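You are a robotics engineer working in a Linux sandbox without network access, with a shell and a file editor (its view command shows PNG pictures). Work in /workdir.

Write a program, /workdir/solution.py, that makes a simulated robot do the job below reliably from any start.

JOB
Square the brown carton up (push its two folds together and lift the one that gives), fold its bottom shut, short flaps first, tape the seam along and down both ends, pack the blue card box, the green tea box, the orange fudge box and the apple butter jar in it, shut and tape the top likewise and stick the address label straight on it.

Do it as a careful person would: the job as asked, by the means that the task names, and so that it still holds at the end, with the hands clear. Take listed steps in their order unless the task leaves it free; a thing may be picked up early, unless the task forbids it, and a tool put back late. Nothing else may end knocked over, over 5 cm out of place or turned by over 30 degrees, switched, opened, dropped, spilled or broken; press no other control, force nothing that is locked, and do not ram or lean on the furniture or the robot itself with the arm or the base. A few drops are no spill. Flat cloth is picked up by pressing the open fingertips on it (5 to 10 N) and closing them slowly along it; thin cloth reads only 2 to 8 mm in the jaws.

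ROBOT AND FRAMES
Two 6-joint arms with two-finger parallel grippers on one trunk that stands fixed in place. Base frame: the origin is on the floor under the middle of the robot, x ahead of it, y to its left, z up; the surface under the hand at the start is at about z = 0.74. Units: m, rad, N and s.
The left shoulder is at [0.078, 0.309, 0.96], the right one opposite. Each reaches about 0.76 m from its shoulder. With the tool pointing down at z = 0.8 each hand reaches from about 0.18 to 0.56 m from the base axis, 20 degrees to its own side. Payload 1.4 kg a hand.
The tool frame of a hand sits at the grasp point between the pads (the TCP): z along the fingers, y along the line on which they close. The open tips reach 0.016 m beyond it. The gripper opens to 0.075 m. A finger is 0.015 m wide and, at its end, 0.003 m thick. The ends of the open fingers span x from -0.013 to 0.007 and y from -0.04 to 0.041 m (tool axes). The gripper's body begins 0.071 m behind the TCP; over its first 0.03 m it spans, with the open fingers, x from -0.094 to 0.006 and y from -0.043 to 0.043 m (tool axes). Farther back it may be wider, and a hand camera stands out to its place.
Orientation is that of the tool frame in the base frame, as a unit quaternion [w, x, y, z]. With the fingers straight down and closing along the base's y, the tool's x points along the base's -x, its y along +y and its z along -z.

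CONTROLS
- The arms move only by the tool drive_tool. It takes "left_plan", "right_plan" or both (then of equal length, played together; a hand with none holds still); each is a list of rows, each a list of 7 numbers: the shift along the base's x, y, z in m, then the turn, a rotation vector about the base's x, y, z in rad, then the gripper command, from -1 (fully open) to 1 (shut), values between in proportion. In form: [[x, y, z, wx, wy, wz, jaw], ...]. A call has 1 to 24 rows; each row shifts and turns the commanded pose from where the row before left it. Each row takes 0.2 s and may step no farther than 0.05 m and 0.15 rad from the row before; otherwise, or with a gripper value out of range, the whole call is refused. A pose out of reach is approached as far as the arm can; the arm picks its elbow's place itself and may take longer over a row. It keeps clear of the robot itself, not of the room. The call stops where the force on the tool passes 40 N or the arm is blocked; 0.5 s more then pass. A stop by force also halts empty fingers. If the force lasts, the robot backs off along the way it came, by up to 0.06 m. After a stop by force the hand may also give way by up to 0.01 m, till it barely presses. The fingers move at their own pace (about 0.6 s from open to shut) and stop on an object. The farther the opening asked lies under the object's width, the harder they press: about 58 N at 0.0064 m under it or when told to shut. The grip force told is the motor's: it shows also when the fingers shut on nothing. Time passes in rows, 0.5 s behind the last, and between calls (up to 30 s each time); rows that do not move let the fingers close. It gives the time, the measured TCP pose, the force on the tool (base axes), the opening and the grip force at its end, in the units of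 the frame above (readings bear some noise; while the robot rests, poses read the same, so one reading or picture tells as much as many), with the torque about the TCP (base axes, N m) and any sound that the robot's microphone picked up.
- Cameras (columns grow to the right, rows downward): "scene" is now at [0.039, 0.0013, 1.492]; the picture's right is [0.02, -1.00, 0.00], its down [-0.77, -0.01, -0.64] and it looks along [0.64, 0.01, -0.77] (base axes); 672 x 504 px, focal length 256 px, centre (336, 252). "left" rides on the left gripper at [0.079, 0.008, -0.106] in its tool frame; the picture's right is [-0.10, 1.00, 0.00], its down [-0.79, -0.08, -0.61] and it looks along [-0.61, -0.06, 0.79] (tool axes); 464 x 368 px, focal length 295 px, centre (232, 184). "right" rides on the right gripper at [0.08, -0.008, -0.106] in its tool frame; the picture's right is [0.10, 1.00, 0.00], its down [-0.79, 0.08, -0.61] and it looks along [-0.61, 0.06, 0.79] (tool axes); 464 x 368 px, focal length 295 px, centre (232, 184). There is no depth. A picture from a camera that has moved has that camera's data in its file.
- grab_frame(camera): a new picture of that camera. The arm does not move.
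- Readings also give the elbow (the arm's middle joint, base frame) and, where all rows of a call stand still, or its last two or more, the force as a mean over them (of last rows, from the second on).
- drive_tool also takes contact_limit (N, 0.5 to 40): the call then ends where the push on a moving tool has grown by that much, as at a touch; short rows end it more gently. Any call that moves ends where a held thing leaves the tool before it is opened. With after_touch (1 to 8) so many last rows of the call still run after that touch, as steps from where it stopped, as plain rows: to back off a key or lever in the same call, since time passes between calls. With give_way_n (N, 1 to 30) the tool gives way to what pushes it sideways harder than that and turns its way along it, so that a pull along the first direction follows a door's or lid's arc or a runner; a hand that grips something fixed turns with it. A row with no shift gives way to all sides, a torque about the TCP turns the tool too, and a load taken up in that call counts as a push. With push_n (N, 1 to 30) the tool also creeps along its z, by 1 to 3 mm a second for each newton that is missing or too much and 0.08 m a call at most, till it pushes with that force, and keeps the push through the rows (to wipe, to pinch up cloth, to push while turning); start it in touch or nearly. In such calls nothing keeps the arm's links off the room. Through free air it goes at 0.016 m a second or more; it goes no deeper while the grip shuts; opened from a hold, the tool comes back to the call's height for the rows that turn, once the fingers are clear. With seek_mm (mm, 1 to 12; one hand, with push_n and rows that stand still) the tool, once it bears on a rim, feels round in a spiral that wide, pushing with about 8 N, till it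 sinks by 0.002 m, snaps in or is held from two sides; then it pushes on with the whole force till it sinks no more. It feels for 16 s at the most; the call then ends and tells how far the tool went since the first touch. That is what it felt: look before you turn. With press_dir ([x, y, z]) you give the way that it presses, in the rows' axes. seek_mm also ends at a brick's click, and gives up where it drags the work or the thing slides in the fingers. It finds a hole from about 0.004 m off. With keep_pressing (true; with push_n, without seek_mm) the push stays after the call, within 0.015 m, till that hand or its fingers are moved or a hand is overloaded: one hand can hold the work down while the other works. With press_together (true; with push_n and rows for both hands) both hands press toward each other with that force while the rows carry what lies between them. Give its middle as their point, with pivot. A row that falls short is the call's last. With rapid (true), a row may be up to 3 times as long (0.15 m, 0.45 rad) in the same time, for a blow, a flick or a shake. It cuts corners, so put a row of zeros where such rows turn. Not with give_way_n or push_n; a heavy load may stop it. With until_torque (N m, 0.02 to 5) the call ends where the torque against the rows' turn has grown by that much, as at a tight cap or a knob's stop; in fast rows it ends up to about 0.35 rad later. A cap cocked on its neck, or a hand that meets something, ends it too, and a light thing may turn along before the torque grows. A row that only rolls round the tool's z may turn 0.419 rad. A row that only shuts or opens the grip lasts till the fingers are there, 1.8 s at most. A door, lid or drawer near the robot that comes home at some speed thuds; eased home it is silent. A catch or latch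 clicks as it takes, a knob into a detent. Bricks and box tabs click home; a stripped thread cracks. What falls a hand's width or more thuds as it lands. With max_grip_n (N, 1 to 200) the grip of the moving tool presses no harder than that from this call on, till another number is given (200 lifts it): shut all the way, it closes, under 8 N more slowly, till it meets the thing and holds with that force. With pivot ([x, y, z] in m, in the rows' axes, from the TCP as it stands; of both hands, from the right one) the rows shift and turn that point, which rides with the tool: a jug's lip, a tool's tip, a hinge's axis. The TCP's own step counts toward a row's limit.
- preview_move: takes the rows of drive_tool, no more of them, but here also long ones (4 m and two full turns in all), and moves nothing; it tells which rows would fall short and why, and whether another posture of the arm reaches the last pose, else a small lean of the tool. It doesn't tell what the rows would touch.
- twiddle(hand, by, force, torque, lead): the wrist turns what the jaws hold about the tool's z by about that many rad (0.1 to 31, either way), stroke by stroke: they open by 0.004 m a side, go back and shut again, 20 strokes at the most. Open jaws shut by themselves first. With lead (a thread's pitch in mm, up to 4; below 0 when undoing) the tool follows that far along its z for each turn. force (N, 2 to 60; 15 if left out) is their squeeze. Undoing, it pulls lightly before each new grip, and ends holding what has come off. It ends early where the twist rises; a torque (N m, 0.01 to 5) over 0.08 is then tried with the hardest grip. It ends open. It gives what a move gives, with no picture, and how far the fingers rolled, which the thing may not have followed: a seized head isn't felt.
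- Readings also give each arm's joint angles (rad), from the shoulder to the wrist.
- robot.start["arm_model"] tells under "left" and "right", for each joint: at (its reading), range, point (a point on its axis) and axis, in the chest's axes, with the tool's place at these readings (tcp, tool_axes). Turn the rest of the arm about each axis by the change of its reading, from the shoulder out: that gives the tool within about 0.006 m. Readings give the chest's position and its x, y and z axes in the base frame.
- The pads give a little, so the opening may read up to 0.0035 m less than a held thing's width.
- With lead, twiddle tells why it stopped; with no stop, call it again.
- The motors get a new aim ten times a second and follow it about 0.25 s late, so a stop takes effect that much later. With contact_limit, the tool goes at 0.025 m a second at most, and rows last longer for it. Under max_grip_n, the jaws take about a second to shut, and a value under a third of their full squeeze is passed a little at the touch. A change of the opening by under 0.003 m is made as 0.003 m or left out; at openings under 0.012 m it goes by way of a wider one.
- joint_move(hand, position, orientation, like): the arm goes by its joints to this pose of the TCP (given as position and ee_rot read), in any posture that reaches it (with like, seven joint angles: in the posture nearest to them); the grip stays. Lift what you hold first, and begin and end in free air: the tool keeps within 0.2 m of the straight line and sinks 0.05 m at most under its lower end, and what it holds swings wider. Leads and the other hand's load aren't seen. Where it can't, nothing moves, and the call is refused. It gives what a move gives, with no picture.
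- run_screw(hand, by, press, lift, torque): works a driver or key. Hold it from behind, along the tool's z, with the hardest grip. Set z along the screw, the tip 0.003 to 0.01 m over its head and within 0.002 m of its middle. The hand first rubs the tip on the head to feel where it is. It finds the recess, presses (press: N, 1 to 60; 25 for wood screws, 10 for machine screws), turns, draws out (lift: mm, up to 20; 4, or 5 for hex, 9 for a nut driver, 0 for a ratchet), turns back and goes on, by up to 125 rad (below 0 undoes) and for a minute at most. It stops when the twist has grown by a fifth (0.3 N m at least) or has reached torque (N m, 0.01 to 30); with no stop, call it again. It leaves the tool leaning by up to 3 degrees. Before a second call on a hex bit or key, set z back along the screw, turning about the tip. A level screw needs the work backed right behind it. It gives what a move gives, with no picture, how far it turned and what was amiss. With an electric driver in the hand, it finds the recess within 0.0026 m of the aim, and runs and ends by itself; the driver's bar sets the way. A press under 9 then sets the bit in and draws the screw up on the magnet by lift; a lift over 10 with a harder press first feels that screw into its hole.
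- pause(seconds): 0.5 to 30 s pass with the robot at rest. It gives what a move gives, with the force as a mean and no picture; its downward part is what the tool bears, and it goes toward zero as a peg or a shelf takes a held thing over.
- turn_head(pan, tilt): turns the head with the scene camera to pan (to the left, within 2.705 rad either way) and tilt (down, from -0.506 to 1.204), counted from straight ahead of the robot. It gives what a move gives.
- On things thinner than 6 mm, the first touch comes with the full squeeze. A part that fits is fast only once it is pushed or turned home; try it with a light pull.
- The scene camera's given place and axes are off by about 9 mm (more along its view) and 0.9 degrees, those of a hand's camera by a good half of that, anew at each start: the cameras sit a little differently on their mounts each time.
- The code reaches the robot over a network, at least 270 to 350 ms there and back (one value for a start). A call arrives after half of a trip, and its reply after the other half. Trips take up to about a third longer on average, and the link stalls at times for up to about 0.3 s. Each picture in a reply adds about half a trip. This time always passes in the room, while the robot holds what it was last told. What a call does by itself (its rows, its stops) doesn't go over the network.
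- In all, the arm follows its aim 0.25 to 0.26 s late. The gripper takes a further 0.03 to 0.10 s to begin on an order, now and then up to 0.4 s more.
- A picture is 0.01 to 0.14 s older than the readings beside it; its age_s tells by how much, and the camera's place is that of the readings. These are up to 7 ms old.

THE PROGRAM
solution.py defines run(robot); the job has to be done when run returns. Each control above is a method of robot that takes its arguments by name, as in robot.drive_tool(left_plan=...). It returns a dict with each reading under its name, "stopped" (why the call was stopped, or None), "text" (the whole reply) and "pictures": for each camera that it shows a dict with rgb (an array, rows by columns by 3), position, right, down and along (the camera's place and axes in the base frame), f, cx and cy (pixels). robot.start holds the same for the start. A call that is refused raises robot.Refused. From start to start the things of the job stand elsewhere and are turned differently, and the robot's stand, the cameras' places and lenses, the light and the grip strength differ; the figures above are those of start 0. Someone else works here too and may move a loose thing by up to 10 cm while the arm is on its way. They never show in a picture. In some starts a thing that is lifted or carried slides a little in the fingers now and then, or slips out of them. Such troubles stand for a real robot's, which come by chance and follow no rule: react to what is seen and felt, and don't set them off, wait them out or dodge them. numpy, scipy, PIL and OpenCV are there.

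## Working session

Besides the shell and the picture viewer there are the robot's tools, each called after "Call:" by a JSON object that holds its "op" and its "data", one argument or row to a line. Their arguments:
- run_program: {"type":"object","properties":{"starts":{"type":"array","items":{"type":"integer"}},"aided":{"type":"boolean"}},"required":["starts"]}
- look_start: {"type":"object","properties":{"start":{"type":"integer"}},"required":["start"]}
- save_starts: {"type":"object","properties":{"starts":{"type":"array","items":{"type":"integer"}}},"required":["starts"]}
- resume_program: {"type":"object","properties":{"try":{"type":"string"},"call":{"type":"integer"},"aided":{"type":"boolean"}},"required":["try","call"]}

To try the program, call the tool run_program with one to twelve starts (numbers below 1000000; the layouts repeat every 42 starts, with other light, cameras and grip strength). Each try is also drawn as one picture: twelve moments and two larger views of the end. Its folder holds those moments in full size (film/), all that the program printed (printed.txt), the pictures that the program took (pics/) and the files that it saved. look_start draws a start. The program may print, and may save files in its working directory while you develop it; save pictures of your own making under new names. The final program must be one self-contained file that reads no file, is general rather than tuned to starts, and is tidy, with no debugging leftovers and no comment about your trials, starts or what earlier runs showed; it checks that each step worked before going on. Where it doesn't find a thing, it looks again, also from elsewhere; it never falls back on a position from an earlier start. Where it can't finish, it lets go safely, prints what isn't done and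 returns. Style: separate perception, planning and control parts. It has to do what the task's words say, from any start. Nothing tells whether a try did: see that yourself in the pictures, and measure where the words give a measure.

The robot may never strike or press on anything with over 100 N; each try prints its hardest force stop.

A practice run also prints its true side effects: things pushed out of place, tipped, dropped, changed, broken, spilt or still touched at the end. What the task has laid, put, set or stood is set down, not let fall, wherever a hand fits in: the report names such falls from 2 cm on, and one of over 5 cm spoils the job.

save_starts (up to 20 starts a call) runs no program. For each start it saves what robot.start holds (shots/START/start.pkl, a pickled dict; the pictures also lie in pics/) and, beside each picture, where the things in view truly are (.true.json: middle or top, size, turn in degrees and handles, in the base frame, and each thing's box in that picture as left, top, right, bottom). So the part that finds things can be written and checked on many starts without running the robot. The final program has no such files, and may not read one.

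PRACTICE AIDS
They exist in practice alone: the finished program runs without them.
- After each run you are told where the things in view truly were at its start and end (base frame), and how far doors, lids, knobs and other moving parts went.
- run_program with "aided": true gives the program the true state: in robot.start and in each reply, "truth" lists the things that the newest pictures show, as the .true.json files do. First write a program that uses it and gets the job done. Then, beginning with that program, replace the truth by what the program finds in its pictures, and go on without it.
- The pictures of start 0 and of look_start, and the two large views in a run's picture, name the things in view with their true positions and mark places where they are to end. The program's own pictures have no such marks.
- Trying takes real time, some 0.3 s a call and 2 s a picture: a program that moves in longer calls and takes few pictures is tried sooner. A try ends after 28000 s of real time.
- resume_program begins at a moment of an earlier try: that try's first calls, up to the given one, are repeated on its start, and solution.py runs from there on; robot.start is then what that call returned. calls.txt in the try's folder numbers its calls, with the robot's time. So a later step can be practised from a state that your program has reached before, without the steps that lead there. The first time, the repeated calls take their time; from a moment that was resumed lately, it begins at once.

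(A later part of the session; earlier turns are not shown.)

```bash
cd /workdir; sed -n 330,630p src/80_job.py
```

```text
        driver.follow(enter, step=0.012, every=3, steer=[LEFT], guard=0.015)
        driver.follow(hook, step=0.015)
        driver.follow(pinch)
        driver.grip(LEFT, 0)
        driver.follow(carry, step=0.015, every=6, steer=[LEFT], guard=0.04)
        driver.follow(land, step=0.008, every=5, steer=[LEFT], guard=0.04)
        driver.relax(LEFT)
        driver.grip(LEFT, OPEN)
        driver.follow(leave, step=0.015)
        self.scene.carton = replace(target, shear=tube.shear)
        if not self.look(self.scene.carton, tube, **({} if tube.tail_shut else dict(shear=2))).standing:
            raise Setback('the carton does not stand')

    def clamp(self, plan):
        """Take the carton by its ends through a plan's moves."""
        driver = self.driver
        clamps, moves, releases = (plan.paths[i::3] for i in range(3))
        self.go(*clamps)
        self.eye.confirm(self.scene.carton)
        driver.follow(*[path[:2] for path in clamps], step=0.015)
        driver.settle(*ARMS)
        driver.follow(*[path[2:] for path in clamps], step=0.006)
        driver.follow(*moves, step=0.008)
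        driver.follow(*releases, step=0.01)

    def tumble(self):
        carton, target = self.look(), self.places.lying
        self.clamp(plan_tumble(carton, target, self.room(carton)))
        self.scene.carton = target
        if self.look(target, carton).standing:
            raise Setback('the carton has not gone over')

    # ---- Sealing ----

    def steady(self, target):
        """Hold the open carton at its place with the right hand; tell the way to let go of it."""
        driver, carton = self.driver, self.scene.carton
        target = replace(carton, x=target.x, y=target.y, yaw=target.yaw)
        take, slide, turn, leave = plan_steadying(carton, target, self.room(carton))
        self.go(take)
        self.eye.confirm(carton)
        driver.follow(take, step=0.012, every=3, steer=[RIGHT], guard=0.015)
        driver.settle(RIGHT)
        if not 0.001 < driver.grip(RIGHT, 0) < 0.007:
            raise Setback('the flap is not in the jaws')
        driver.follow(slide, step=0.01, every=6, steer=[RIGHT])
        driver.follow(turn, step=0.012, every=4, steer=[RIGHT])
        self.sprung['right'] = 20
        self.eye.carton([steadied(target)])
        return leave

    def folded(self, **sprung):
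        self.sprung.update(sprung)
        self.scene.carton = replace(self.scene.carton, **dict.fromkeys(sprung, 90))

    def bend(self, name, path):
        """Push a flap over; if that fails, it is left part way."""
        self.sprung[name] = self.HALF_FOLDED
        self.driver.bear(path)

    def fold_short_flaps(self, place):
        """The left hand is left holding its flap down; the right one stays down by itself."""
        driver, scene = self.driver, self.scene
        let_go = self.steady(place) if scene.carton.left < 45 else None
        left_in, left_fold, left_hold, right_in, right_fold, overbend, right_out = plan_short_flaps(
            scene.carton, self.room(scene.carton), driver.here(RIGHT))
        self.go(left_in)
        driver.follow(left_in, step=0.015)
        driver.settle(LEFT, within=0.002)
        self.bend('left', left_fold)
        self.folded(left=66)
        driver.follow(left_hold, step=0.004, guard=0.03)
        if let_go:
            driver.relax(RIGHT)
            driver.follow(let_go, step=0.008)
        if scene.carton.right < 90:
            self.go(right_in)
            driver.follow(right_in, step=0.015)
            self.bend('right', right_fold)
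            driver.follow(overbend, step=0.014, every=1, steer=[RIGHT])
            driver.settle(RIGHT, within=0.004, tries=3)
            driver.pause(8)
            self.folded(right=90)
            driver.relax(RIGHT)
            driver.follow(right_out)
            self.park(RIGHT)
        self.eye.carton([scene.carton])

    def fold_near_flap(self, way_in, fold):
        self.go(way_in)
        self.eye.confirm(self.scene.carton)
        self.driver.follow(way_in, step=0.015)
        self.bend('near', fold)
        self.folded(left=90, near=SPRUNG)

    def crease_near_flap(self):
        driver, carton = self.driver, self.scene.carton
        way_in, fold, _, way_out = plan_near_flap(carton, self.room(carton), driver.here(LEFT))
        self.fold_near_flap(way_in, fold)
        driver.relax(RIGHT)
        driver.follow(way_out)
        self.scene.carton = replace(self.scene.carton, near=SPRUNG)
        self.park(RIGHT)
        self.eye.carton([self.scene.carton])

    def fold_long_flaps(self):
        """The left hand is left holding both down."""
        driver, carton = self.driver, self.scene.carton
        near_in, near_fold, near_hold, near_out, far_in, far_fold, hold = plan_long_flaps(
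            carton, self.room(carton), driver.here(LEFT))
        if driver.is_parked(LEFT):
            self.go(far_in)
        self.fold_near_flap(near_in, near_fold)
        driver.follow(near_hold, step=0.004, every=2, press=[RIGHT])
        driver.relax(LEFT)
        driver.follow(far_in, step=0.012, every=3, steer=[LEFT])
        self.bend('far', far_fold)
        self.folded(far=SPRUNG)
        driver.follow(hold, step=0.004, every=2, press=[LEFT], guard=0.025)
        driver.relax(RIGHT)
        driver.follow(near_out)

    def fold(self, place):
        carton, self.wall_taped = self.scene.carton, False
        carton = self.look(*[replace(carton, **{name: angle}) for name in SHUT for angle in (0, self.HALF_FOLDED, 50)
                             if getattr(carton, name) == self.HALF_FOLDED])
        if carton.near < 45:
            self.fold_short_flaps(place)
            self.crease_near_flap()
        self.fold_long_flaps()
        self.check_shut()

    def check_shut(self):
        self.park(RIGHT)
        if not is_shut(self.eye.view(), self.scene.carton):
            self.sprung['far'] = self.HALF_FOLDED
            raise Setback('the far flap is not down')

    def hold_flaps(self, carton):
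        """Press the folded flaps down again."""
        driver = self.driver
        hold, = plan_holding(carton, self.room(carton))
        self.go(hold)
        self.eye.confirm(carton)
        driver.follow(hold[:2], step=0.012)
        driver.settle(LEFT)
        driver.follow(hold[2:], step=0.005)
        self.folded(near=SPRUNG, far=SPRUNG)
        driver.follow(hold[[-1] * 2], every=1, press=[LEFT])
        self.check_shut()

    def is_sealed(self):
        scene = self.scene
        shut = replace(self.look(scene.carton, replace(scene.carton, **SHUT)), **SHUT)
        if self.wall_taped and is_taped(self.eye.latest, shut):
            scene.carton = shut
        return scene.carton is shut

    def tape(self):
        driver, scene = self.driver, self.scene
        if not self.sprung:
            self.ready_gun()
            if scene.carton.far < 45:
                self.fold(scene.carton)
            elif self.is_sealed():
                return
            else:
                self.hold_flaps(scene.carton)
        view = self.eye.view()
        carton, gun = self.eye.carton([scene.carton], view), self.eye.thing(scene.gun, view)
        scene.gun = gun
        take, lift = plan_gun_lift(gun, self.room(gun))
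        room = self.room(gun, carton)
        showing = plan_taping(carton, GUN_GRASP, room).paths[0]
        self.pick_up(gun, take, lift, Gun.HANDLE, 200)
        self.go(showing)
        self.roll_tape(plan_taping(carton, self.eye.gun_grasp(view), room))
        self.put_down(RIGHT)
        if not self.is_sealed():
            raise Setback('the tape has not stuck all the way')

    def roll_tape(self, plan):
        """Lay one strip. The roller feels for the first wall and the top, since the gun is long and the wrist soft."""
        driver = self.driver
        approach, touch, wall, corner, first, second, over, down, leave, press = plan

        def roll(path, **options):
            driver.follow(path, step=0.007, every=2, **{'press' if path.pushes.any() else 'steer': [RIGHT]}, **options)
        driver.follow(approach, step=0.012, every=3, steer=[RIGHT])
        self.eye.confirm(self.scene.carton)
        driver.follow(touch, every=1, press=[RIGHT])
        felt = driver.felt(RIGHT)
        driver.heard.clear()
        roll(wall.shifted(felt))
        driver.relax(RIGHT)
        self.wall_taped |= 'rip' in driver.heard
        roll(corner.shifted(felt))
        roll(first.shifted(felt))
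        self.sprung = {}
        driver.relax(LEFT)
        self.back_off(LEFT)
        self.go(press)
        driver.follow(press, step=0.008)
        roll(second.shifted(felt))
        felt = felt + driver.felt(RIGHT)
        roll(over.shifted(felt))
        driver.heard.clear()
        roll(down.shifted(felt), until='snap')
        driver.relax(RIGHT)
        driver.follow(leave, step=0.015)
        driver.relax(LEFT)
        driver.follow(press[:1])

    # ---- Packing and labelling ----

    def peek(self, thing):
        """A view from close above a thing's place, by the right hand's camera."""
        self.go(*plan_peek(thing.frame.origin, self.room()))
        return self.eye.hand_view(RIGHT)

    def locate(self, good):
        """Where a good is on the table, or None if it is in the carton."""
        for look in (self.eye.view, lambda: self.peek(good)):
            with suppress(Setback):
                return self.eye.thing(good, look())
        if not is_packed(self.peek(self.scene.carton), good, self.scene.carton):
            raise Setback(f'the {good.name} is not to be seen')

    def fetch(self, good):
        """Bring a good to where the right hand can take it, and tell where it has got to."""
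        try:
            passing = plan_passing(good, self.scene)
        except Setback:
            self.clear(STAGE, good)
            passing = plan_passing(good, self.scene)
        self.move(good, *passing)
        return self.scene.goods[good.name]

    def pack(self, name):
        scene, carton = self.scene, self.look()
        good = scene.goods[name] = self.locate(scene.goods[name])
        if good:
            try:
                plan = plan_packing(good, carton, self.room(good, carton))
            except Setback:
                good = self.fetch(good)
                plan = plan_packing(good, carton, self.room(good, carton))
            take, lift, way_in, way_out = plan
            self.pick_up(good, take, lift, good.size[1], self.GOODS_GRIP)
            self.go(way_in)
            self.eye.confirm(carton)
            self.put_down(RIGHT, way_in, way_out)
            if not is_packed(self.eye.hand_view(RIGHT), good, carton):
                raise Setback(f'the {name} is not in the carton')
        del scene.goods[name]

    def lay_label(self, carton):
        driver, scene = self.driver, self.scene
        feeder = scene.feeder = self.eye.thing(scene.feeder)
        if not is_loaded(self.eye.latest, feeder):
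            raise Setback('the label is not to be seen')
        take, draw, lay, leave, dab = plan_labelling(feeder, carton, self.room(feeder, carton))
        self.go(take)
        self.eye.confirm(feeder)
        driver.follow(take[:2])
        driver.settle(LEFT)
        driver.follow(take[2:], step=0.008, every=2, steer=[LEFT], guard=0.015)
        driver.grip(LEFT, 0, self.LABEL_GRIP)
        driver.follow(draw, step=0.01)
        self.go(lay)
        self.eye.confirm(carton)
        if is_loaded(self.eye.latest, feeder):
            raise Setback('the label has stayed on the feeder')
        driver.follow(lay, step=0.008, every=2, steer=[LEFT])
        self.go(dab)
        driver.follow(dab[:4], step=0.008)
        driver.grip(LEFT, leave.gaps[0])
        driver.follow(leave, step=0.01)
        driver.follow(dab[4:], step=0.01)

    def label(self):
        carton = self.look()
        if not find_label(self.eye.latest, carton):
            self.lay_label(carton)
            carton = self.look()
        label = find_label(self.eye.latest, carton)
        if not label:
            raise Setback('the label is not on the carton')
        dabs, = plan_smoothing(label, carton, self.room(carton))
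        self.go(dabs)
        self.eye.confirm(carton)
        self.driver.follow(dabs, step=0.012)
        if abs(label.yaw - carton.yaw) > 8:
            print('The label is not quite straight.')


def run(robot):
    Job(robot).run()
```

```bash
cd /workdir; cat src/65_places.py; sed -n 1,236p src/50_planning.py
```

```text
# ======================================================================================
# Planning: where each step is done
# ======================================================================================

SHUT = dict(near=90.0, right=90.0, far=90.0, left=90.0)
STAGE = np.array([(0.33, 0.06, TABLE_Z, 0.085)])        # where the left hand passes goods to the right


def around(thing, xs, ys, yaws, scales=(0.05, 0.05, 15)):
    """Other places for a thing, each with a cost that grows with its distance."""
    return [(np.sum((V(x - thing.x, y - thing.y, yaw - thing.yaw) / scales) ** 2),
             replace(thing, x=x, y=y, yaw=yaw)) for x in xs for y in ys for yaw in yaws]


def resting(table, points, least):
    if table.inset(points).min() < least:
        raise Setback('the place is too near the table\'s edge')


def in_the_way(thing, needed, margin=0.02):
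    """Whether a thing comes near any of some balls (x, y, z, radius)."""
    return min((box.distance(needed[:, :3]) - needed[:, 3]).min() for box in thing.boxes()) < margin


def plan_sealing(carton, table, room):
    """Closing and taping the upper end of the standing carton."""
    resting(table, carton.panels()[:4].reshape(-1, 3), -0.005)
    plan = plan_steadying(carton, carton, room)
    short = plan_short_flaps(carton, room, plan.paths[2][-1:])
    return (plan + short + plan_near_flap(carton, room, short.paths[2])
            + plan_long_flaps(replace(carton, near=SPRUNG), room, short.paths[2]) + plan_taping(carton, GUN_GRASP, room))


@dataclass
class Places:
    """The carton as it is to lie or stand for each stage, and the space needed till it first stands, and later."""
    flat: Carton
    upturned: Carton
    lying: Carton
    upright: Carton
    opening: np.ndarray
    sealing: np.ndarray

    @property
    def needed(self):
        return np.vstack([self.opening, self.sealing])


def choose_places(scene):
    """Places for all stages, as if the goods and the gun were out of the way."""
    table, start = scene.table, scene.carton
    loose = [start, scene.gun, *scene.goods.values()]
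    room = scene.room(*loose)
    xs, ys = np.arange(0.345, 0.53, 0.015), np.arange(-0.25, -0.02, 0.02)

    def squaring(flat):
        resting(table, flat.frame.at(V(-0.146, -0.111), V(0, -0.29), 0), 0.012)
        plan = sweep(room, flat.points()) + plan_squaring(flat, room)
        plan += plan_raising(replace(flat, x=flat.x + NUDGE + 0.004, shear=90), upturned, room)
        return plan if flat is start else plan + plan_drag(start, flat, room)

    def turning(tube):
        resting(table, tube.frame.at(-0.131, V(-0.112, 0.112), 0), 0.008)
        return plan_tumble(replace(upturned, **SHUT), tube, room) + plan_raising(tube, upright, room)

    def at_bottom(carton):
        later = plan_tumble(replace(carton, **SHUT), Carton(0.48, -0.12, 5), Room([], []))
        return plan_sealing(carton, table, room) + Plan(cost=later.cost)

    def at_top(carton):
        later = (plan_stowing(GOODS[1], carton, room)
                 + plan_labelling(scene.feeder, replace(carton, **SHUT), scene.room(scene.feeder, *loose)))
        return plan_sealing(carton, table, room) + Plan(cost=later.cost)

    work = Carton(0.43, -0.13, 30, standing=True, shear=90)
    upturned, bottom = cheapest(around(work, xs, ys, (28, 32, 36), (0.08, 0.08, 20)), at_bottom, 25)
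    upright, top = cheapest(around(replace(work, yaw=38, tail_shut=True), xs, ys, (34, 38, 42), (0.08, 0.08, 10)), at_top, 25)
    lying, turn = cheapest(around(Carton(0.46, -0.13, 10, shear=90, tail_shut=True), xs, ys, (-10, 0, 10, 20),
                                  (0.08, 0.08, 30)), turning, 15)
    options = around(replace(start, x=0.45, y=-0.14, yaw=0), np.arange(0.395, 0.53, 0.01), np.arange(-0.29, -0.02, 0.02),
                     range(-20, 16, 5), (0.1, 0.1, 25))
    options = [(cost + (max(flat.y - table.y - 0.14, 0) / 0.04) ** 2, flat) for cost, flat in [(-1.5, start)] + options]
    flat, square = cheapest(options, squaring, 30)
    needed = [balls[balls[:, 2] - balls[:, 3] < TABLE_Z + 0.09] for balls in (square.swept(), (bottom + turn + top).swept())]
    return Places(flat, upturned, lying, upright, *needed)


def plan_gun_parking(scene, needed, carton=None):
    """The nearest place for the gun that is out of the way, and from which it can be taken up to tape a given carton."""
    gun, room = scene.gun, scene.room(scene.gun)

    def parking(target):
        resting(scene.table, target.frame.place(np.array([NIL, Gun.ROLL, Gun.CENTRE])), 0.04)
        if in_the_way(target, needed):
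            raise Setback('there is no place for the tape gun')
        lifting = plan_gun_lift(target, scene.room(gun, scene.carton).holding(*carton.boxes())).cost if carton else 0
        return Plan(cost=lifting) + (Plan() if target is gun else plan_gun_slide(gun, target, room))
    options = around(gun, np.arange(0.4, 0.7, 0.025), np.arange(-0.71, -0.4, 0.025), range(0, 71, 10), (0.15, 0.15, 60))
    return cheapest([(-2, gun)] + options, parking)[0]


def plan_gun_return(gun, home, room):
    """The place nearest to where the gun first lay to which it can be slid back."""
    steps = np.arange(-0.1, 0.101, 0.0125)
    options = [(cost + (turn / 24) ** 2, place.recentred(home.yaw)) for turn in range(-24, 25, 8)
               for cost, place in around(replace(home, yaw=home.yaw + turn), home.x + steps, home.y + steps, [home.yaw + turn])]
    return cheapest(options, lambda target: plan_gun_slide(gun, target, room), 1)[0]


def plan_clearing(good, scene, needed):
    """The nearest place for a good that is out of the way, and the move there."""
    room = scene.room(good)

    def clearing(target, margin):
        resting(scene.table, target.points(), margin / 3)
        if room.space(target.points()).min() < margin + 0.005 or in_the_way(target, needed, margin):
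            raise Setback(f'there is no place for the {good.name}')
        return by_either_hand(lambda arm: plan_move(arm, good, target, room))
    options = around(good, np.arange(0.23, 0.68, 0.02), np.arange(-0.02, 0.46, 0.02), good.yaw + good.turns(45), (0.2, 0.2, 120))
    with suppress(Setback):
        return cheapest(options, lambda target: clearing(target, 0.03), 6)
    return cheapest(options, lambda target: clearing(target, 0.015), 12)


def plan_passing(good, scene):
    """A place from which the right hand can pack a good, and the move there."""
    room = scene.room(good)

    def passing(target):
        resting(scene.table, target.points(), 0.005)
        if room.space(target.points()).min() < 0.025:
            raise Setback(f'there is no place for the {good.name}')
        onward = Plan(cost=plan_packing(target, scene.carton, scene.room(good, scene.carton)).cost)
        return by_either_hand(lambda arm: plan_move(arm, good, target, room)) + onward
    yaws = good.yaw + good.turns(30)
    return cheapest(around(replace(good, x=0.32, y=0.09), np.arange(0.24, 0.5, 0.025), np.arange(-0.04, 0.2, 0.025),
                           yaws, (0.08, 0.06, 150)), passing, 12)


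# ======================================================================================
# Planning: paths, reach and clearance
# ======================================================================================

@dataclass
class Path:
    """Course of one spot of a hand, with the tool's axes, the opening and the push at each key.

    Arrays with one more leading axis hold variants of the same course.
    """
    arm: Arm
    points: np.ndarray
    turns: np.ndarray
    gaps: np.ndarray = 0.0
    pushes: np.ndarray = (0, 0, 0)
    spot: np.ndarray = tuple(TIP)
    held: np.ndarray = None             # points, in the tool frame, of what the hand holds

    def __post_init__(self):
        self.spot = np.asarray(self.spot, float)
        shape = np.broadcast_shapes((1,), np.shape(self.points)[:-1], np.shape(self.turns)[:-2],
                                    np.shape(self.gaps), np.shape(self.pushes)[:-1])
        for name, tail in (('points', (3,)), ('turns', (3, 3)), ('gaps', ()), ('pushes', (3,))):
            setattr(self, name, np.broadcast_to(np.asarray(getattr(self, name), float), shape + tail))

    def __len__(self):
        return len(self.points)

    def __getitem__(self, keys):
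        return replace(self, points=self.points[keys], turns=self.turns[keys],
                       gaps=self.gaps[keys], pushes=self.pushes[keys])

    def __add__(self, later):
        """This course and then a later one, both told by the later one's spot."""
        first = replace(self, points=self.tcp() + self.turns @ later.spot)
        return replace(later, **{name: np.concatenate([getattr(first, name), getattr(later, name)])
                                 for name in ('points', 'turns', 'gaps', 'pushes')})

    def tcp(self):
        return self.points - self.turns @ self.spot

    def shifted(self, shift, **changes):
        return replace(self, points=self.points + shift, **changes)

    def within(self, frame):
        """The course, told in a frame or in one frame for each key, in the base frame."""
        return replace(self, points=frame.place(self.points), turns=frame.axes @ self.turns,
                       pushes=turned(frame.axes, self.pushes))

    def joints(self):
        return self.arm.solve(self.tcp(), self.turns)

    def aims(self):
        """Joint angles to command so that the soft joints give the pushes, and their margin."""
        joints, margin = self.joints()
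        if self.pushes.any():
            joints = joints + turned(self.arm.jacobian(joints, self.spot), self.pushes) / Arm.STIFFNESS
            margin = np.minimum(margin, np.minimum(joints - Arm.LOW, Arm.HIGH - joints).min(-1))
        return joints, margin

    def steps(self, step):
        """How many rows each leg between two keys needs."""
        return np.ceil(np.max([length(np.diff(self.points, axis=0)) / step,
                               length(turn_between(self.turns[:-1], self.turns[1:])) / min(0.13, 8 * step),
                               length(np.diff(self.pushes, axis=0)) / 2.5,
                               np.ones(len(self) - 1)], 0) - 1e-6).astype(int)

    def divided(self, counts):
        """The course after its first key, with each leg cut into so many equal parts."""
        leg = np.repeat(np.arange(len(counts)), counts)
        part = np.concatenate([np.arange(1, n + 1) / n for n in counts])[:, None]
        swing = turn_between(self.turns[leg], self.turns[leg + 1]) * part

        def between(values):
            return values[leg] + (values[leg + 1] - values[leg]) * part
        return replace(self, points=between(self.points), turns=turn_of(swing) @ self.turns[leg],
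                       gaps=between(self.gaps[:, None])[:, 0], pushes=between(self.pushes))

    def swept(self):
        """Balls (x, y, z, radius) that the arm fills along the course."""
        centres, radii = self.arm.balls(self.joints()[0], self.gaps.max(), self.held)
        return np.c_[centres.reshape(-1, 3), np.tile(radii, len(self))]


@dataclass
class Room:
    """What an arm has to keep clear of. Finger ends and held things may meet the touched boxes."""
    boxes: list
    touched: list
    balls: list = ()                    # of the other arm: a radius and a tree of centres for each size

    MARGIN, SELF_MARGIN = 0.03, 0.016   # what is liked, and what the robot keeps between its arms

    def holding(self, *boxes):
        return replace(self, boxes=[*self.boxes, *boxes])

    def touching(self, *boxes):
        return replace(self, touched=[*self.touched, *boxes])

    def solid(self):
        return replace(self.holding(*self.touched), touched=[])

    def beside(self, *paths):
        """The room with the other arm on the given paths."""
        balls = np.vstack([np.empty((0, 4))] + [path.swept() for path in paths])
        sizes = np.ceil(balls[:, 3] / 0.0045) * 0.0045
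        return replace(self, balls=[(balls[sizes == size, 3].max(), cKDTree(balls[sizes == size, :3]))
                                    for size in np.unique(sizes)])

    def space(self, points):
        """How far points stay from what may not be touched."""
        return np.min([box.distance(points) for box in (PLATFORM, *self.boxes)], 0)

    def clearance(self, arm, joints, gap=0.0, held=None, aims=None):
        centres, radii = arm.balls(joints, gap, held)
        shy = np.ones(len(radii), bool)
        shy[:FINGER_BALLS] = shy[len(HAND):-len(Arm.RADII)] = False
        least = arm.leeway(joints if aims is None else aims, gap, held)
        for boxes, some in ((self.boxes, slice(None)), (self.touched, shy)):
            for box in boxes:
                least = np.minimum(least, (box.distance(centres[..., some, :]) - radii[some]).min(-1))
        for radius, tree in self.balls:
            apart = tree.query(centres, distance_upper_bound=radius + 0.09)[0]
            least = np.minimum(least, (apart - radii).min(-1) - radius - self.SELF_MARGIN)
        return least

    def route(self, arm, start, goal, gap, held):
        """Postures, ending with the goal, between which the arm can go straight in joint space."""
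        weights = V(0.4, 0.4, 0.3, 0.22, 0.18, 0.12)
        ends = np.array([start, goal])
        at_ends = self.clearance(arm, ends, gap, held) - 0.002

        def apart(first, second):
            return length((first - second) * weights)

        def free(first, second, widening):
            first, second = np.broadcast_arrays(np.atleast_2d(first), np.atleast_2d(second))
            parts = np.linspace(0, 1, int(apart(first, second).max() / 0.02) + 3)[:, None]
            postures = first[:, None] + (second - first)[:, None] * parts
            wanted = np.minimum(self.MARGIN, (at_ends + widening * apart(postures[..., None, :], ends)).min(-1))
            return (self.clearance(arm, postures, gap, held) >= wanted).all(-1)

        if free(start, goal, 0.15)[0]:
            return [goal]
        random = np.random.default_rng(0)
        for widening, spread in itertools.product((0.15, 0.06, 0.01), (0.25, 0.45, 0.7, 0.35)):
            vias = start + (goal - start) * random.uniform(-0.2, 1.2, (160, 1)).clip(0, 1)
            vias = vias + spread * (random.normal(size=(160, 6)) - V(0, 0.6, 0.3, 0, 0, 0))
            vias = vias.clip(Arm.LOW + (0.1, 0.5, 0.5, 0.1, 0.4, 0.1), Arm.HIGH - (0.1, 0.1, 0.3, 0.1, 0.4, 0.1))
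            vias = vias[(arm.solve(*arm.chain(vias)[:2])[1] > 0.05)
                        & (self.clearance(arm, vias, gap, held) > self.MARGIN)][:60]
            if not len(vias):
                continue
            first, last = vias[free(start, vias, widening)], vias[free(goal, vias, widening)]
            ways = apart(start, first)[:, None] + apart(first[:, None], last) + apart(last, goal)
            i, j = np.unravel_index(np.argsort(ways, None)[:60], ways.shape)
            for k in np.flatnonzero(free(first[i], last[j], widening))[:1] if len(i) else ():
                return [first[i[k]], last[j[k]], goal]
        raise Setback(f'the {arm.name} arm finds no free way')


@dataclass
class Plan:
    """The paths of a step, what they cost, and the points through which its things are moved."""
    paths: list = field(default_factory=list)
    cost: float = 0.0
    moved: list = field(default_factory=list)

    def __iter__(self):
        return iter(self.paths)

    def __add__(self, other):
        return Plan(self.paths + other.paths, self.cost + other.cost, self.moved + other.moved)

    def swept(self):
        """Balls (x, y, z, radius) that arms and things fill in this step."""
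        return np.vstack([path.swept() for path in self.paths]
                         + [np.c_[points.reshape(-1, 3), np.zeros(points.size // 3)] for points in self.moved])


def choices(*values):
    """Every combination of the values given, as columns that broadcast against a path's keys."""
    return np.array(list(itertools.product(*values)), float).T[..., None]


def tightness(clearance):
    return np.where(clearance > 0, 6 * np.maximum(1 - clearance / Room.MARGIN, 0) ** 2, np.inf)


def choose(costs, *phases):
    """The variant that is best in reach, clearance and its own cost over phases of room and path."""
    arm = phases[0][1].arm
    margin = np.min([path.aims()[1].min(-1) for _, path in phases], 0)
    costs = np.ravel(costs) + 4 * np.maximum(1 - margin / 0.25, 0) ** 2
    order = [i for i in np.argsort(costs) if margin[i] > 0.02]
    choice, lowest = None, np.inf
    for some in (order[i:i + 12] for i in range(0, len(order), 12)):
        if costs[some[0]] >= lowest - 0.1:
            break
        clear = np.min([room.clearance(arm, path[some].joints()[0], path.gaps.max(), path.held, path[some].aims()[0]).min(-1)
                        for room, path in phases], 0)
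        total = costs[some] + tightness(clear)
        if total.min() < lowest:
            choice, lowest = some[total.argmin()], total.min()
    if choice is None:
        raise Setback(f'the {arm.name} hand has no {"room" if order else "reach"} for the move')
    return Plan([path[choice] for _, path in phases], lowest)


def sweep(room, points):
    """The plan of moving a thing through the given points."""
    cost = float(tightness(room.space(points).min() - Carton.CARD))      # flat card may lie between the points
    if cost == np.inf:
        raise Setback('there is no room to move the thing')
    return Plan([], cost, [points])


def cheapest(options, planner, compare=10):
    """The best option and its plan among the first few, by their own costs, that can be planned."""
    plans, trouble = [], Setback('there is no place for the move')
    for cost, option in sorted(options, key=lambda pair: pair[0]):
        try:
            plans.append((option, planner(option) + Plan(cost=cost)))
        except Setback as setback:
            trouble = setback
        if len(plans) == compare:
            break
    if not plans:
        raise trouble
    return min(plans, key=lambda pair: pair[1].cost)


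def by_either_hand(planner):
    return cheapest([(0, arm) for arm in ARMS], planner)[1]
```

```bash
cd /workdir; sed -n 1,270p src/60_scripts.py
```

```text
# ======================================================================================
# Planning: the moves of each step
# ======================================================================================

UNKNOWN_ROOM = Room([BASE.box((0.1, -1, 0), (1.2, 1, 0.83)), BASE.box((0.56, -0.6, 0), (1.2, 0.1, 1.02))], [])


def posture(arm, joints):
    return Path(arm, *arm.chain(joints)[:2], spot=NIL)


def showing_postures(arm, view, room):
    """Postures in which the shut fingers' tip is seen, clear of the arm, against a plain ground."""
    random = np.random.default_rng(0)
    tips = random.uniform((0.24, -0.2, 0.86), (0.52, 0.42, 1.0), (12000, 3)) * (1, arm.side, 1) + (0, -0.1, 0)
    turns = Rotation.random(len(tips), random).as_matrix()
    joints, margin = arm.solve(tips - turns @ TIP, turns)
    fine = (margin > 0.15) & (turns[:, 2, 2] < 0) & view.plain()[view.pixels(tips)]
    joints, rays = joints[fine], (view.origin - tips[fine]) / length(view.origin - tips[fine])[:, None]
    centres, radii = arm.balls(joints)
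    apart = length(np.cross(centres - tips[fine, None], rays[:, None])) - radii
    return joints[(apart[:, FINGER_BALLS:].min(1) > 0.022) & (room.clearance(arm, joints) > 0.04)]


def plan_retreat(here, room):
    """A short, straight way into the open that comes no nearer to anything."""
    back, up, near, distance = choices((0, 0.5, 1), (0.2, 1), (0, 0.5), (0.06, 0.11, 0.16))
    ways = vectors(-near, 0, up) - back[..., None] * here.turns[0][:, 2]
    path = here.shifted(ways * (distance * np.linspace(0, 1, 6) / length(ways))[..., None])
    joints, margin = path.joints()
    clear = room.solid().clearance(here.arm, joints, here.gaps[0], here.held)
    costs = (0.04 * distance[:, 0] + 2 * (clear[:, 0] - clear.min(1)) + np.maximum(0.05 - clear[:, -1], 0)
             + 0.002 * np.abs(back - up + near)[:, 0] + np.maximum(0.03 - margin[:, 1:].min(1), 0))
    return path[costs.argmin(), -1:]


def tilted(lean, left=0.0, roll=0.0):
    """Tool axes: straight down, rolled, then tilted to point to the left and away from the robot."""
    return Ry(-lean) @ Rx(left) @ Rz(roll) @ DOWN


def downward(force):
    return vectors(0, 0, -np.asarray(force))


def plan_peek(point, room):
    """The right hand's camera looks steeply down at a point, past the fingers."""
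    camera, sight = V(0.08, -0.008, -0.106), V(-0.385, 0.04, 0.922)
    turns = tilted(*choices((-20, 0, 20, 40), (-20, 0, 20), range(-90, 91, 45)))
    return choose(12 * (1 + (turns @ sight)[..., 2]), (room, Path(RIGHT, point, turns, OPEN, spot=camera + 0.34 * sight)))


def plan_leaflet_push(leaflet, distance, room):
    """The right fingertips push the board back by its middle, low down."""
    target = replace(leaflet, x=leaflet.x + distance)
    lean, = choices((35, 50, 65))
    spot = leaflet.frame.child(NIL, Ry(leaflet.LEAN)).at(0, 0, 0.06)
    path = Path(RIGHT, spot + vectors(V(-0.03, -0.015, distance, distance - 0.03), 0, V(0.04, 0, 0, 0.03)), tilted(lean))
    return (choose(lean / 30, (room.touching(*leaflet.boxes()), path[:, :2]), (room.touching(*target.boxes()), path[:, 2:]))
            + sweep(room, target.points()))


def plan_drag(flat, target, room, arms=ARMS):
    """Slide the flat carton under a fingertip of each hand or, less exactly, under both of one hand."""
    frames = flat.toward(target, V(0, 0, 0, 0.25, 0.5, 0.75, 1, 1, 1))
    points = frames.place(flat.frame.local(flat.points())[:, None])
    space = room.space(points).min(0)
    if space.min() < min(space[0], space[-1], 0.01) - 0.002:
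        raise Setback('there is no room to slide the carton')
    above = V(0.052, 0.008, 0, 0, 0, 0, 0, 0.008, 0.052)
    heights, pressing = 0.008 + above + (above > 0) * Carton.WIDE * sind(flat.shear - 2), above == 0
    both = len(arms) - 1
    lean, over, roll, x, inward = choices((0, 15, 28), (0, 20 * both), V(-45, 0, 45) * both, (-0.07, -0.01, 0.05), (-0.02, 0.04))
    plan = Plan(moved=[points])
    for arm in arms:
        path = Path(arm, vectors(x, (0.15 * both - inward) * arm.side - 0.08, heights), tilted(lean, -arm.side * over, roll),
                    0 if both else OPEN, downward((7 if both else 13) * pressing)).within(frames)
        plan += choose((lean / 25) ** 2 + (over / 25) ** 2 + (roll / 100) ** 2 + 3 * abs(x) + 5 * abs(inward),
                       (room.beside(*plan), path))
    return plan


NUDGE = 0.008                           # how far the left fingertip pushes the carton as it finds the ledge


def plan_squaring(flat, room, most=137):
    """The left fingertip pins the ledge of the lower flap; the right one pushes the far fold up."""
    lead = -Carton.WALL / 2 - Carton.FLAP
    lean, left, y, eased = choices((30, 26), (-20, -30, -40, -48), (-0.02, 0.005, 0.025), (0, 8))

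    def pin(ahead, heights, pushes=NIL, upright=0):
        """Once it pins the ledge, the hand leans back out of the way of the flaps."""
        turn = Rx(left) @ tilted(lean - eased * upright, 0, -90)
        return room, Path(LEFT, vectors(lead + np.array(ahead), y, heights), turn, 0, pushes).within(flat.frame)
    plan = choose((30 - lean) / 2.5 + eased / 10 + ((left + 20) / 40) ** 2 + 15 * (y + 0.02),
                  pin(-0.015, V(0.06, 0.006, 0), downward([0, 0, 12]), 1),
                  pin([-0.015, NUDGE + 0.004], 0.006, upright=V(1, 0)),
                  pin([NUDGE + 0.004], 0.003, downward(12)),
                  pin([0.012, -0.005, -0.008, -0.02], V(0.007, 0.03, 0.12, 0.19), upright=V(0, 1, 1, 1)))

    lean, roll = choices((0, -8, 8, 16), (0, -25, 25))
    shared = room.beside(plan.paths[2])

    def fold(shear, clear=0.0, force=0.0):
        over = ramp(shear, 100, 130)
        y = -0.11 - 0.16 * cosd(shear) - 0.0035 * sind(shear) + over * 0.015 * cosd(shear) - 0.002 * (1 - over)
        z = 0.0035 + 0.16 * sind(shear) - 0.0035 * cosd(shear) - over * 0.015 * sind(shear) - 0.012 * (1 - over)
        points = vectors(lead + 0.02 + 0.06 * over, y - clear, np.maximum(z, 0) + np.maximum(clear - 0.015, 0) * 3)
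        return shared, Path(RIGHT, points, tilted(lean, 22, roll), 0, vectors(0, force, 0)).within(flat.frame)
    start = flat.shear if flat.shear > 12 else 0.0
    arc = np.r_[start + V(2, 5, 8, 12, 16), np.arange(start + 22, most, 8), most]
    plan += choose((lean / 10) ** 2 + (roll / 25) ** 2,
                   fold(start, V(0.035, 0.015, 0.011, -0.004), V(0, 0, 0, 6 if start == 0 else 0)),
                   fold(arc, 0, np.interp(arc, (0, 20, 60), (6, 5, 1.5))),
                   fold(np.r_[np.linspace(most, 75, 7), 75], V(0, 0, 0, 0, 0, 0, 0, 0.025)))
    shapes = np.vstack([replace(flat, shear=shear).points() for shear in (2, 60, 100, most)])
    return plan + sweep(room, shapes + flat.frame.along(NUDGE, 0, 0))


def plan_raising(tube, target, room, first=28):
    """The left hand hooks the upper lead flap of the lying carton, pinches it and stands the carton on its tail."""
    tail = Carton.WALL / 2 + (0.002 if tube.tail_shut else Carton.FLAP)
    long, high = tail + Carton.WALL / 2 + Carton.FLAP, Carton.WIDE + Carton.CARD
    askew, last, along = choices((0, 25, 38, 50), (88, 81), (0, 0.04))
    hinge = vectors(Carton.FLAP - long, along, high - Carton.CARD / 2)
    turn = Rz(-askew) @ tilted(90, 0, -90)

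    def tipped(angles, shares, lift=0.0):
        """Frames on the edge on which the carton stands."""
        frames = tube.toward(target, shares)
        return frames.child(vectors(tail * (1 - shares) - high / 2 * shares, 0, lift), Ry(angles))

    def slack(angles):
        """The lift that keeps the tail off the table even if it lags."""
        lagging = np.clip(heading(V(high, long, 0)), angles - 16, angles)
        return 0.008 + long * (sind(lagging) - sind(angles)) + high * (cosd(lagging) - cosd(angles))

    def phase(angles, shares, lift=0.0, over=0.0, back=0.0, gap=OPEN):
        """The hand tips from its first to its last pitch; beyond that the flap bends."""
        edge = tipped(angles, shares, lift).place(hinge) + tipped(np.minimum(angles, last), shares).along(-Carton.FLAP, 0, 0)
        points = vectors(0.012, 0, over) - np.asarray(back)[..., None] * turn[..., 2]
        return room, Path(LEFT, points, turn, gap, spot=NIL).within(Frame(edge, tipped(np.clip(angles, first, last), shares).axes))
    parts = np.linspace(0, 1, 7)
    gaps = np.interp(parts, (0, 0.5, 1), (OPEN, 0.022, 0.014))      # narrow before the carton topples by itself
    rising, shares = first + (last - first) * parts, sind(90 * parts)
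    plan = choose((askew / 55) ** 2 + (88 - last) / 7 + 12 * along,
                  phase(0, 0, over=V(0.02, 0.025), back=V(0.06, 0)),
                  phase(first * parts, 0, over=gaps / 2 - 0.0015, gap=gaps),
                  phase(first, 0, over=0.002, gap=0),
                  phase(rising, shares, slack(rising), gap=0),
                  phase(last + (90 - last) * parts, 1, slack(last) * (1 - parts) - 0.006 * parts, gap=0),
                  phase(90, 1, over=0.012, back=V(0, 0.045)))
    body = tube.frame.child(V(tail, 0, 0)).local(tube.points())
    return plan + sweep(room, tipped(np.r_[first / 2, first + (90 - first) * parts], np.r_[0, shares]).place(body[:, None]))


def plan_ends(frames, room, rise=0.05):
    """Clamp the carton's end walls between the edges of the outer pads and take it through frames."""
    plan = Plan()
    first, last = (Frame(frames.origin[i], frames.axes[i]) for i in (0, -1))
    for arm in ARMS:
        inward, lean = choices((35, 28, 42), range(-10, 61, 10))

        def phase(frame, out, up=0.0, force=0.0):
            return room, Path(arm, vectors(0, arm.side * (Carton.LONG / 2 + 0.0018 + out), up),
                              tilted(lean, -arm.side * inward), OPEN, vectors(0, -arm.side * force, 0.13 * force),
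                              (0, arm.side * OPEN / 2, 0.014)).within(frame)
        plan += choose((inward - 35) ** 2 / 100 + (lean / 70) ** 2,
                       phase(first, V(0.03, 0.015, 0, 0), V(rise, 0, 0, 0), V(0, 0, 0, 5)),
                       phase(frames, 0, 0, 5),
                       phase(last, V(0, 0.015, 0.03), V(0, 0, rise)))
        room = room.beside(plan.paths[1])
    return plan


def plan_tumble(carton, tube, room):
    """Lift the carton by its upper near corners, so that it swings over, and lay it on its far wall."""
    angles = np.arange(0, 91, 7.5)
    shares = ramp(angles, 5, 45)
    half = (Carton.WIDE + Carton.CARD) / 2
    lift = np.interp(angles, (0, 15, 40, 50, 85, 90), (0, 0.01, 0.01, -0.003, -0.003, 0))
    pivots = carton.toward(tube, shares).child(
        vectors(half * (1 - shares) - (Carton.WALL / 2 + Carton.FLAP) * shares, 0, lift))
    tipped = pivots.child(NIL, Ry(angles))
    grips = Frame(tipped.at(0.022 - 2 * half, 0, carton.rim.origin[2] - TABLE_Z - 0.02), pivots.axes)
    body = carton.frame.child(V(half, 0, 0)).local(carton.points())
    return plan_ends(grips, room) + sweep(room, tipped.place(body[:, None]))


def plan_shift(carton, target, room):
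    """Slide the shut carton along the table."""
    frames = carton.toward(target, np.linspace(0, 1, 5))
    return (plan_ends(frames.child(V(0, 0, carton.rim.origin[2] - TABLE_Z - 0.025)), room)
            + sweep(room, frames.place(carton.frame.local(carton.points())[:, None])))


def flap_keys(outward, rest, angles, lever, along, clear=0.005, force=1.0):
    """Points, in the rim's frame, and pushes of a fingertip behind the flap that rests on the given side."""
    short = outward[1] != 0
    hinge = outward * (Carton.LONG if short else Carton.WIDE) / 2 - short * 0.004 * UP
    angles, lever, along, clear, force = (np.asarray(value, float)[..., None]
                                          for value in (angles, lever, along, clear, force))
    blade, back = cosd(angles) * UP - sind(angles) * outward, cosd(angles) * outward + sind(angles) * UP
    moment = (0.28 + 0.05 * np.radians(angles) if short else 0.41) * ramp(angles - rest, -4, 14 + 0.45 * rest)
    if rest < 45:
        push = force * moment / lever * (0.1 * ramp(angles, 90, 60) * blade - back)     # lest the tip slide to the hinge
    else:
        push = force * moment / lever * -UP / np.maximum(sind(angles), 0.7)             # nothing may be holding the carton
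    return hinge + along * np.abs(np.cross(outward, UP)) + lever * blade + clear * back, push


NEAR, FAR, TO_LEFT, TO_RIGHT = V(-1, 0, 0), V(1, 0, 0), V(0, 1, 0), V(0, -1, 0)


def steadied(carton):
    return replace(carton, shear=90, right=38)


def plan_steadying(carton, target, room):
    """The right hand pinches its short flap, slides the carton to its place and folds the flap part way.

    That keeps the carton square; pushed on its flaps alone, it would fold flat again.
    """
    lean, along = choices((15, 5, 25), (0, -0.02, 0.02))
    frames = carton.toward(target, np.linspace(0, 1, 4)).child(carton.frame.local(carton.rim.origin))

    def phase(rim, angle, gap, rise=0.0):
        flap = rim.child(V(0, -Carton.LONG / 2, -0.004), Rx(-angle))
        return Path(RIGHT, vectors(along, 0, Carton.FLAP - 0.011 + rise), tilted(lean), gap, spot=NIL).within(flap)
    boxes = replace(target, near=0, far=0).boxes()
    placed = room.touching(*boxes[:5], boxes[6])
    return (choose(((lean - 15) / 20) ** 2,
                   (room.touching(*carton.boxes()), phase(carton.rim, carton.right, 0.06, V(0.045, 0))),
                   (room, phase(frames, carton.right, 0)),
                   (placed, phase(target.rim, V(12, 24, 36, 48, steadied(target).right), 0)),
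                   (placed, phase(target.rim, V(33, 29), 0.03, V(0, 0.045))))
            + sweep(room, frames.place(carton.rim.local(carton.points())[:, None])))


HOLD_GAP = 0.056
LONG_ARC = np.r_[-6, np.arange(0, 91, 10)]
SPRUNG = 53                             # the angle to which a folded long flap goes back


def plan_short_flaps(carton, room, *beside):
    """The left hand, astride the far flap, folds its short flap and holds it; the right bends its one well over."""
    rim, boxes = carton.rim, replace(carton, near=0, far=0).boxes()
    room = room.touching(*boxes[:4], boxes[4])
    askew, last = choices((0, -7, 7), (70, 64))

    def left(angle, clear=0.004, force=1.0, outside=0.012, extra=NIL):
        lever = np.interp(angle, (0, 90), (0.062, 0.047))
        points, pushes = flap_keys(TO_LEFT, carton.left, angle, lever, Carton.WIDE / 2 + outside - HOLD_GAP, clear, force)
        turn = Rz(askew) @ tilted(0, -60 - (last - 60) * ramp(angle, 0, 90), -90)
        return room.beside(*beside), Path(LEFT, points, turn, HOLD_GAP, pushes + extra, (0.003, -HOLD_GAP / 2, 0.016)).within(rim)
    angles = np.linspace(-6, 90, 11)
    plan = choose((askew / 7) ** 2 + (70 - last) / 4, left(V(-6, -6), V(0.045, 0.015)), left(angles),
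                  left(V(102), force=0, outside=0.005, extra=downward(15)))

    lean, inward, upright, roll = choices((15, 30, 45), (45, 32, 20), (8, 18), (90, 70, 50))
    shared = room.touching(boxes[6]).beside(plan.paths[2])

    def right(angle, clear=0.005, force=1.0, shift=NIL):
        share = np.interp(angle, (0, 90, 140), (0, 0.6, 1))
        lever = np.interp(angle, (100, 150), (0.055, 0.062))
        points, pushes = flap_keys(TO_RIGHT, 24, angle, lever, share * (upright - 8) / 500, clear, force)
        turn = tilted(lean + (upright - lean) * share, inward + (10 - inward) * ramp(angle, 30, 140), roll)
        return shared, Path(RIGHT, points + shift, turn, 0, pushes).within(rim)
    return plan + choose((lean / 60) ** 2 + ((45 - inward) / 25) ** 2 + ((90 - roll) / 50) ** 2,
                         right(V(10, 10), V(0.025, 0.012), 0, shift=np.outer((0.04, 0), UP)),
```

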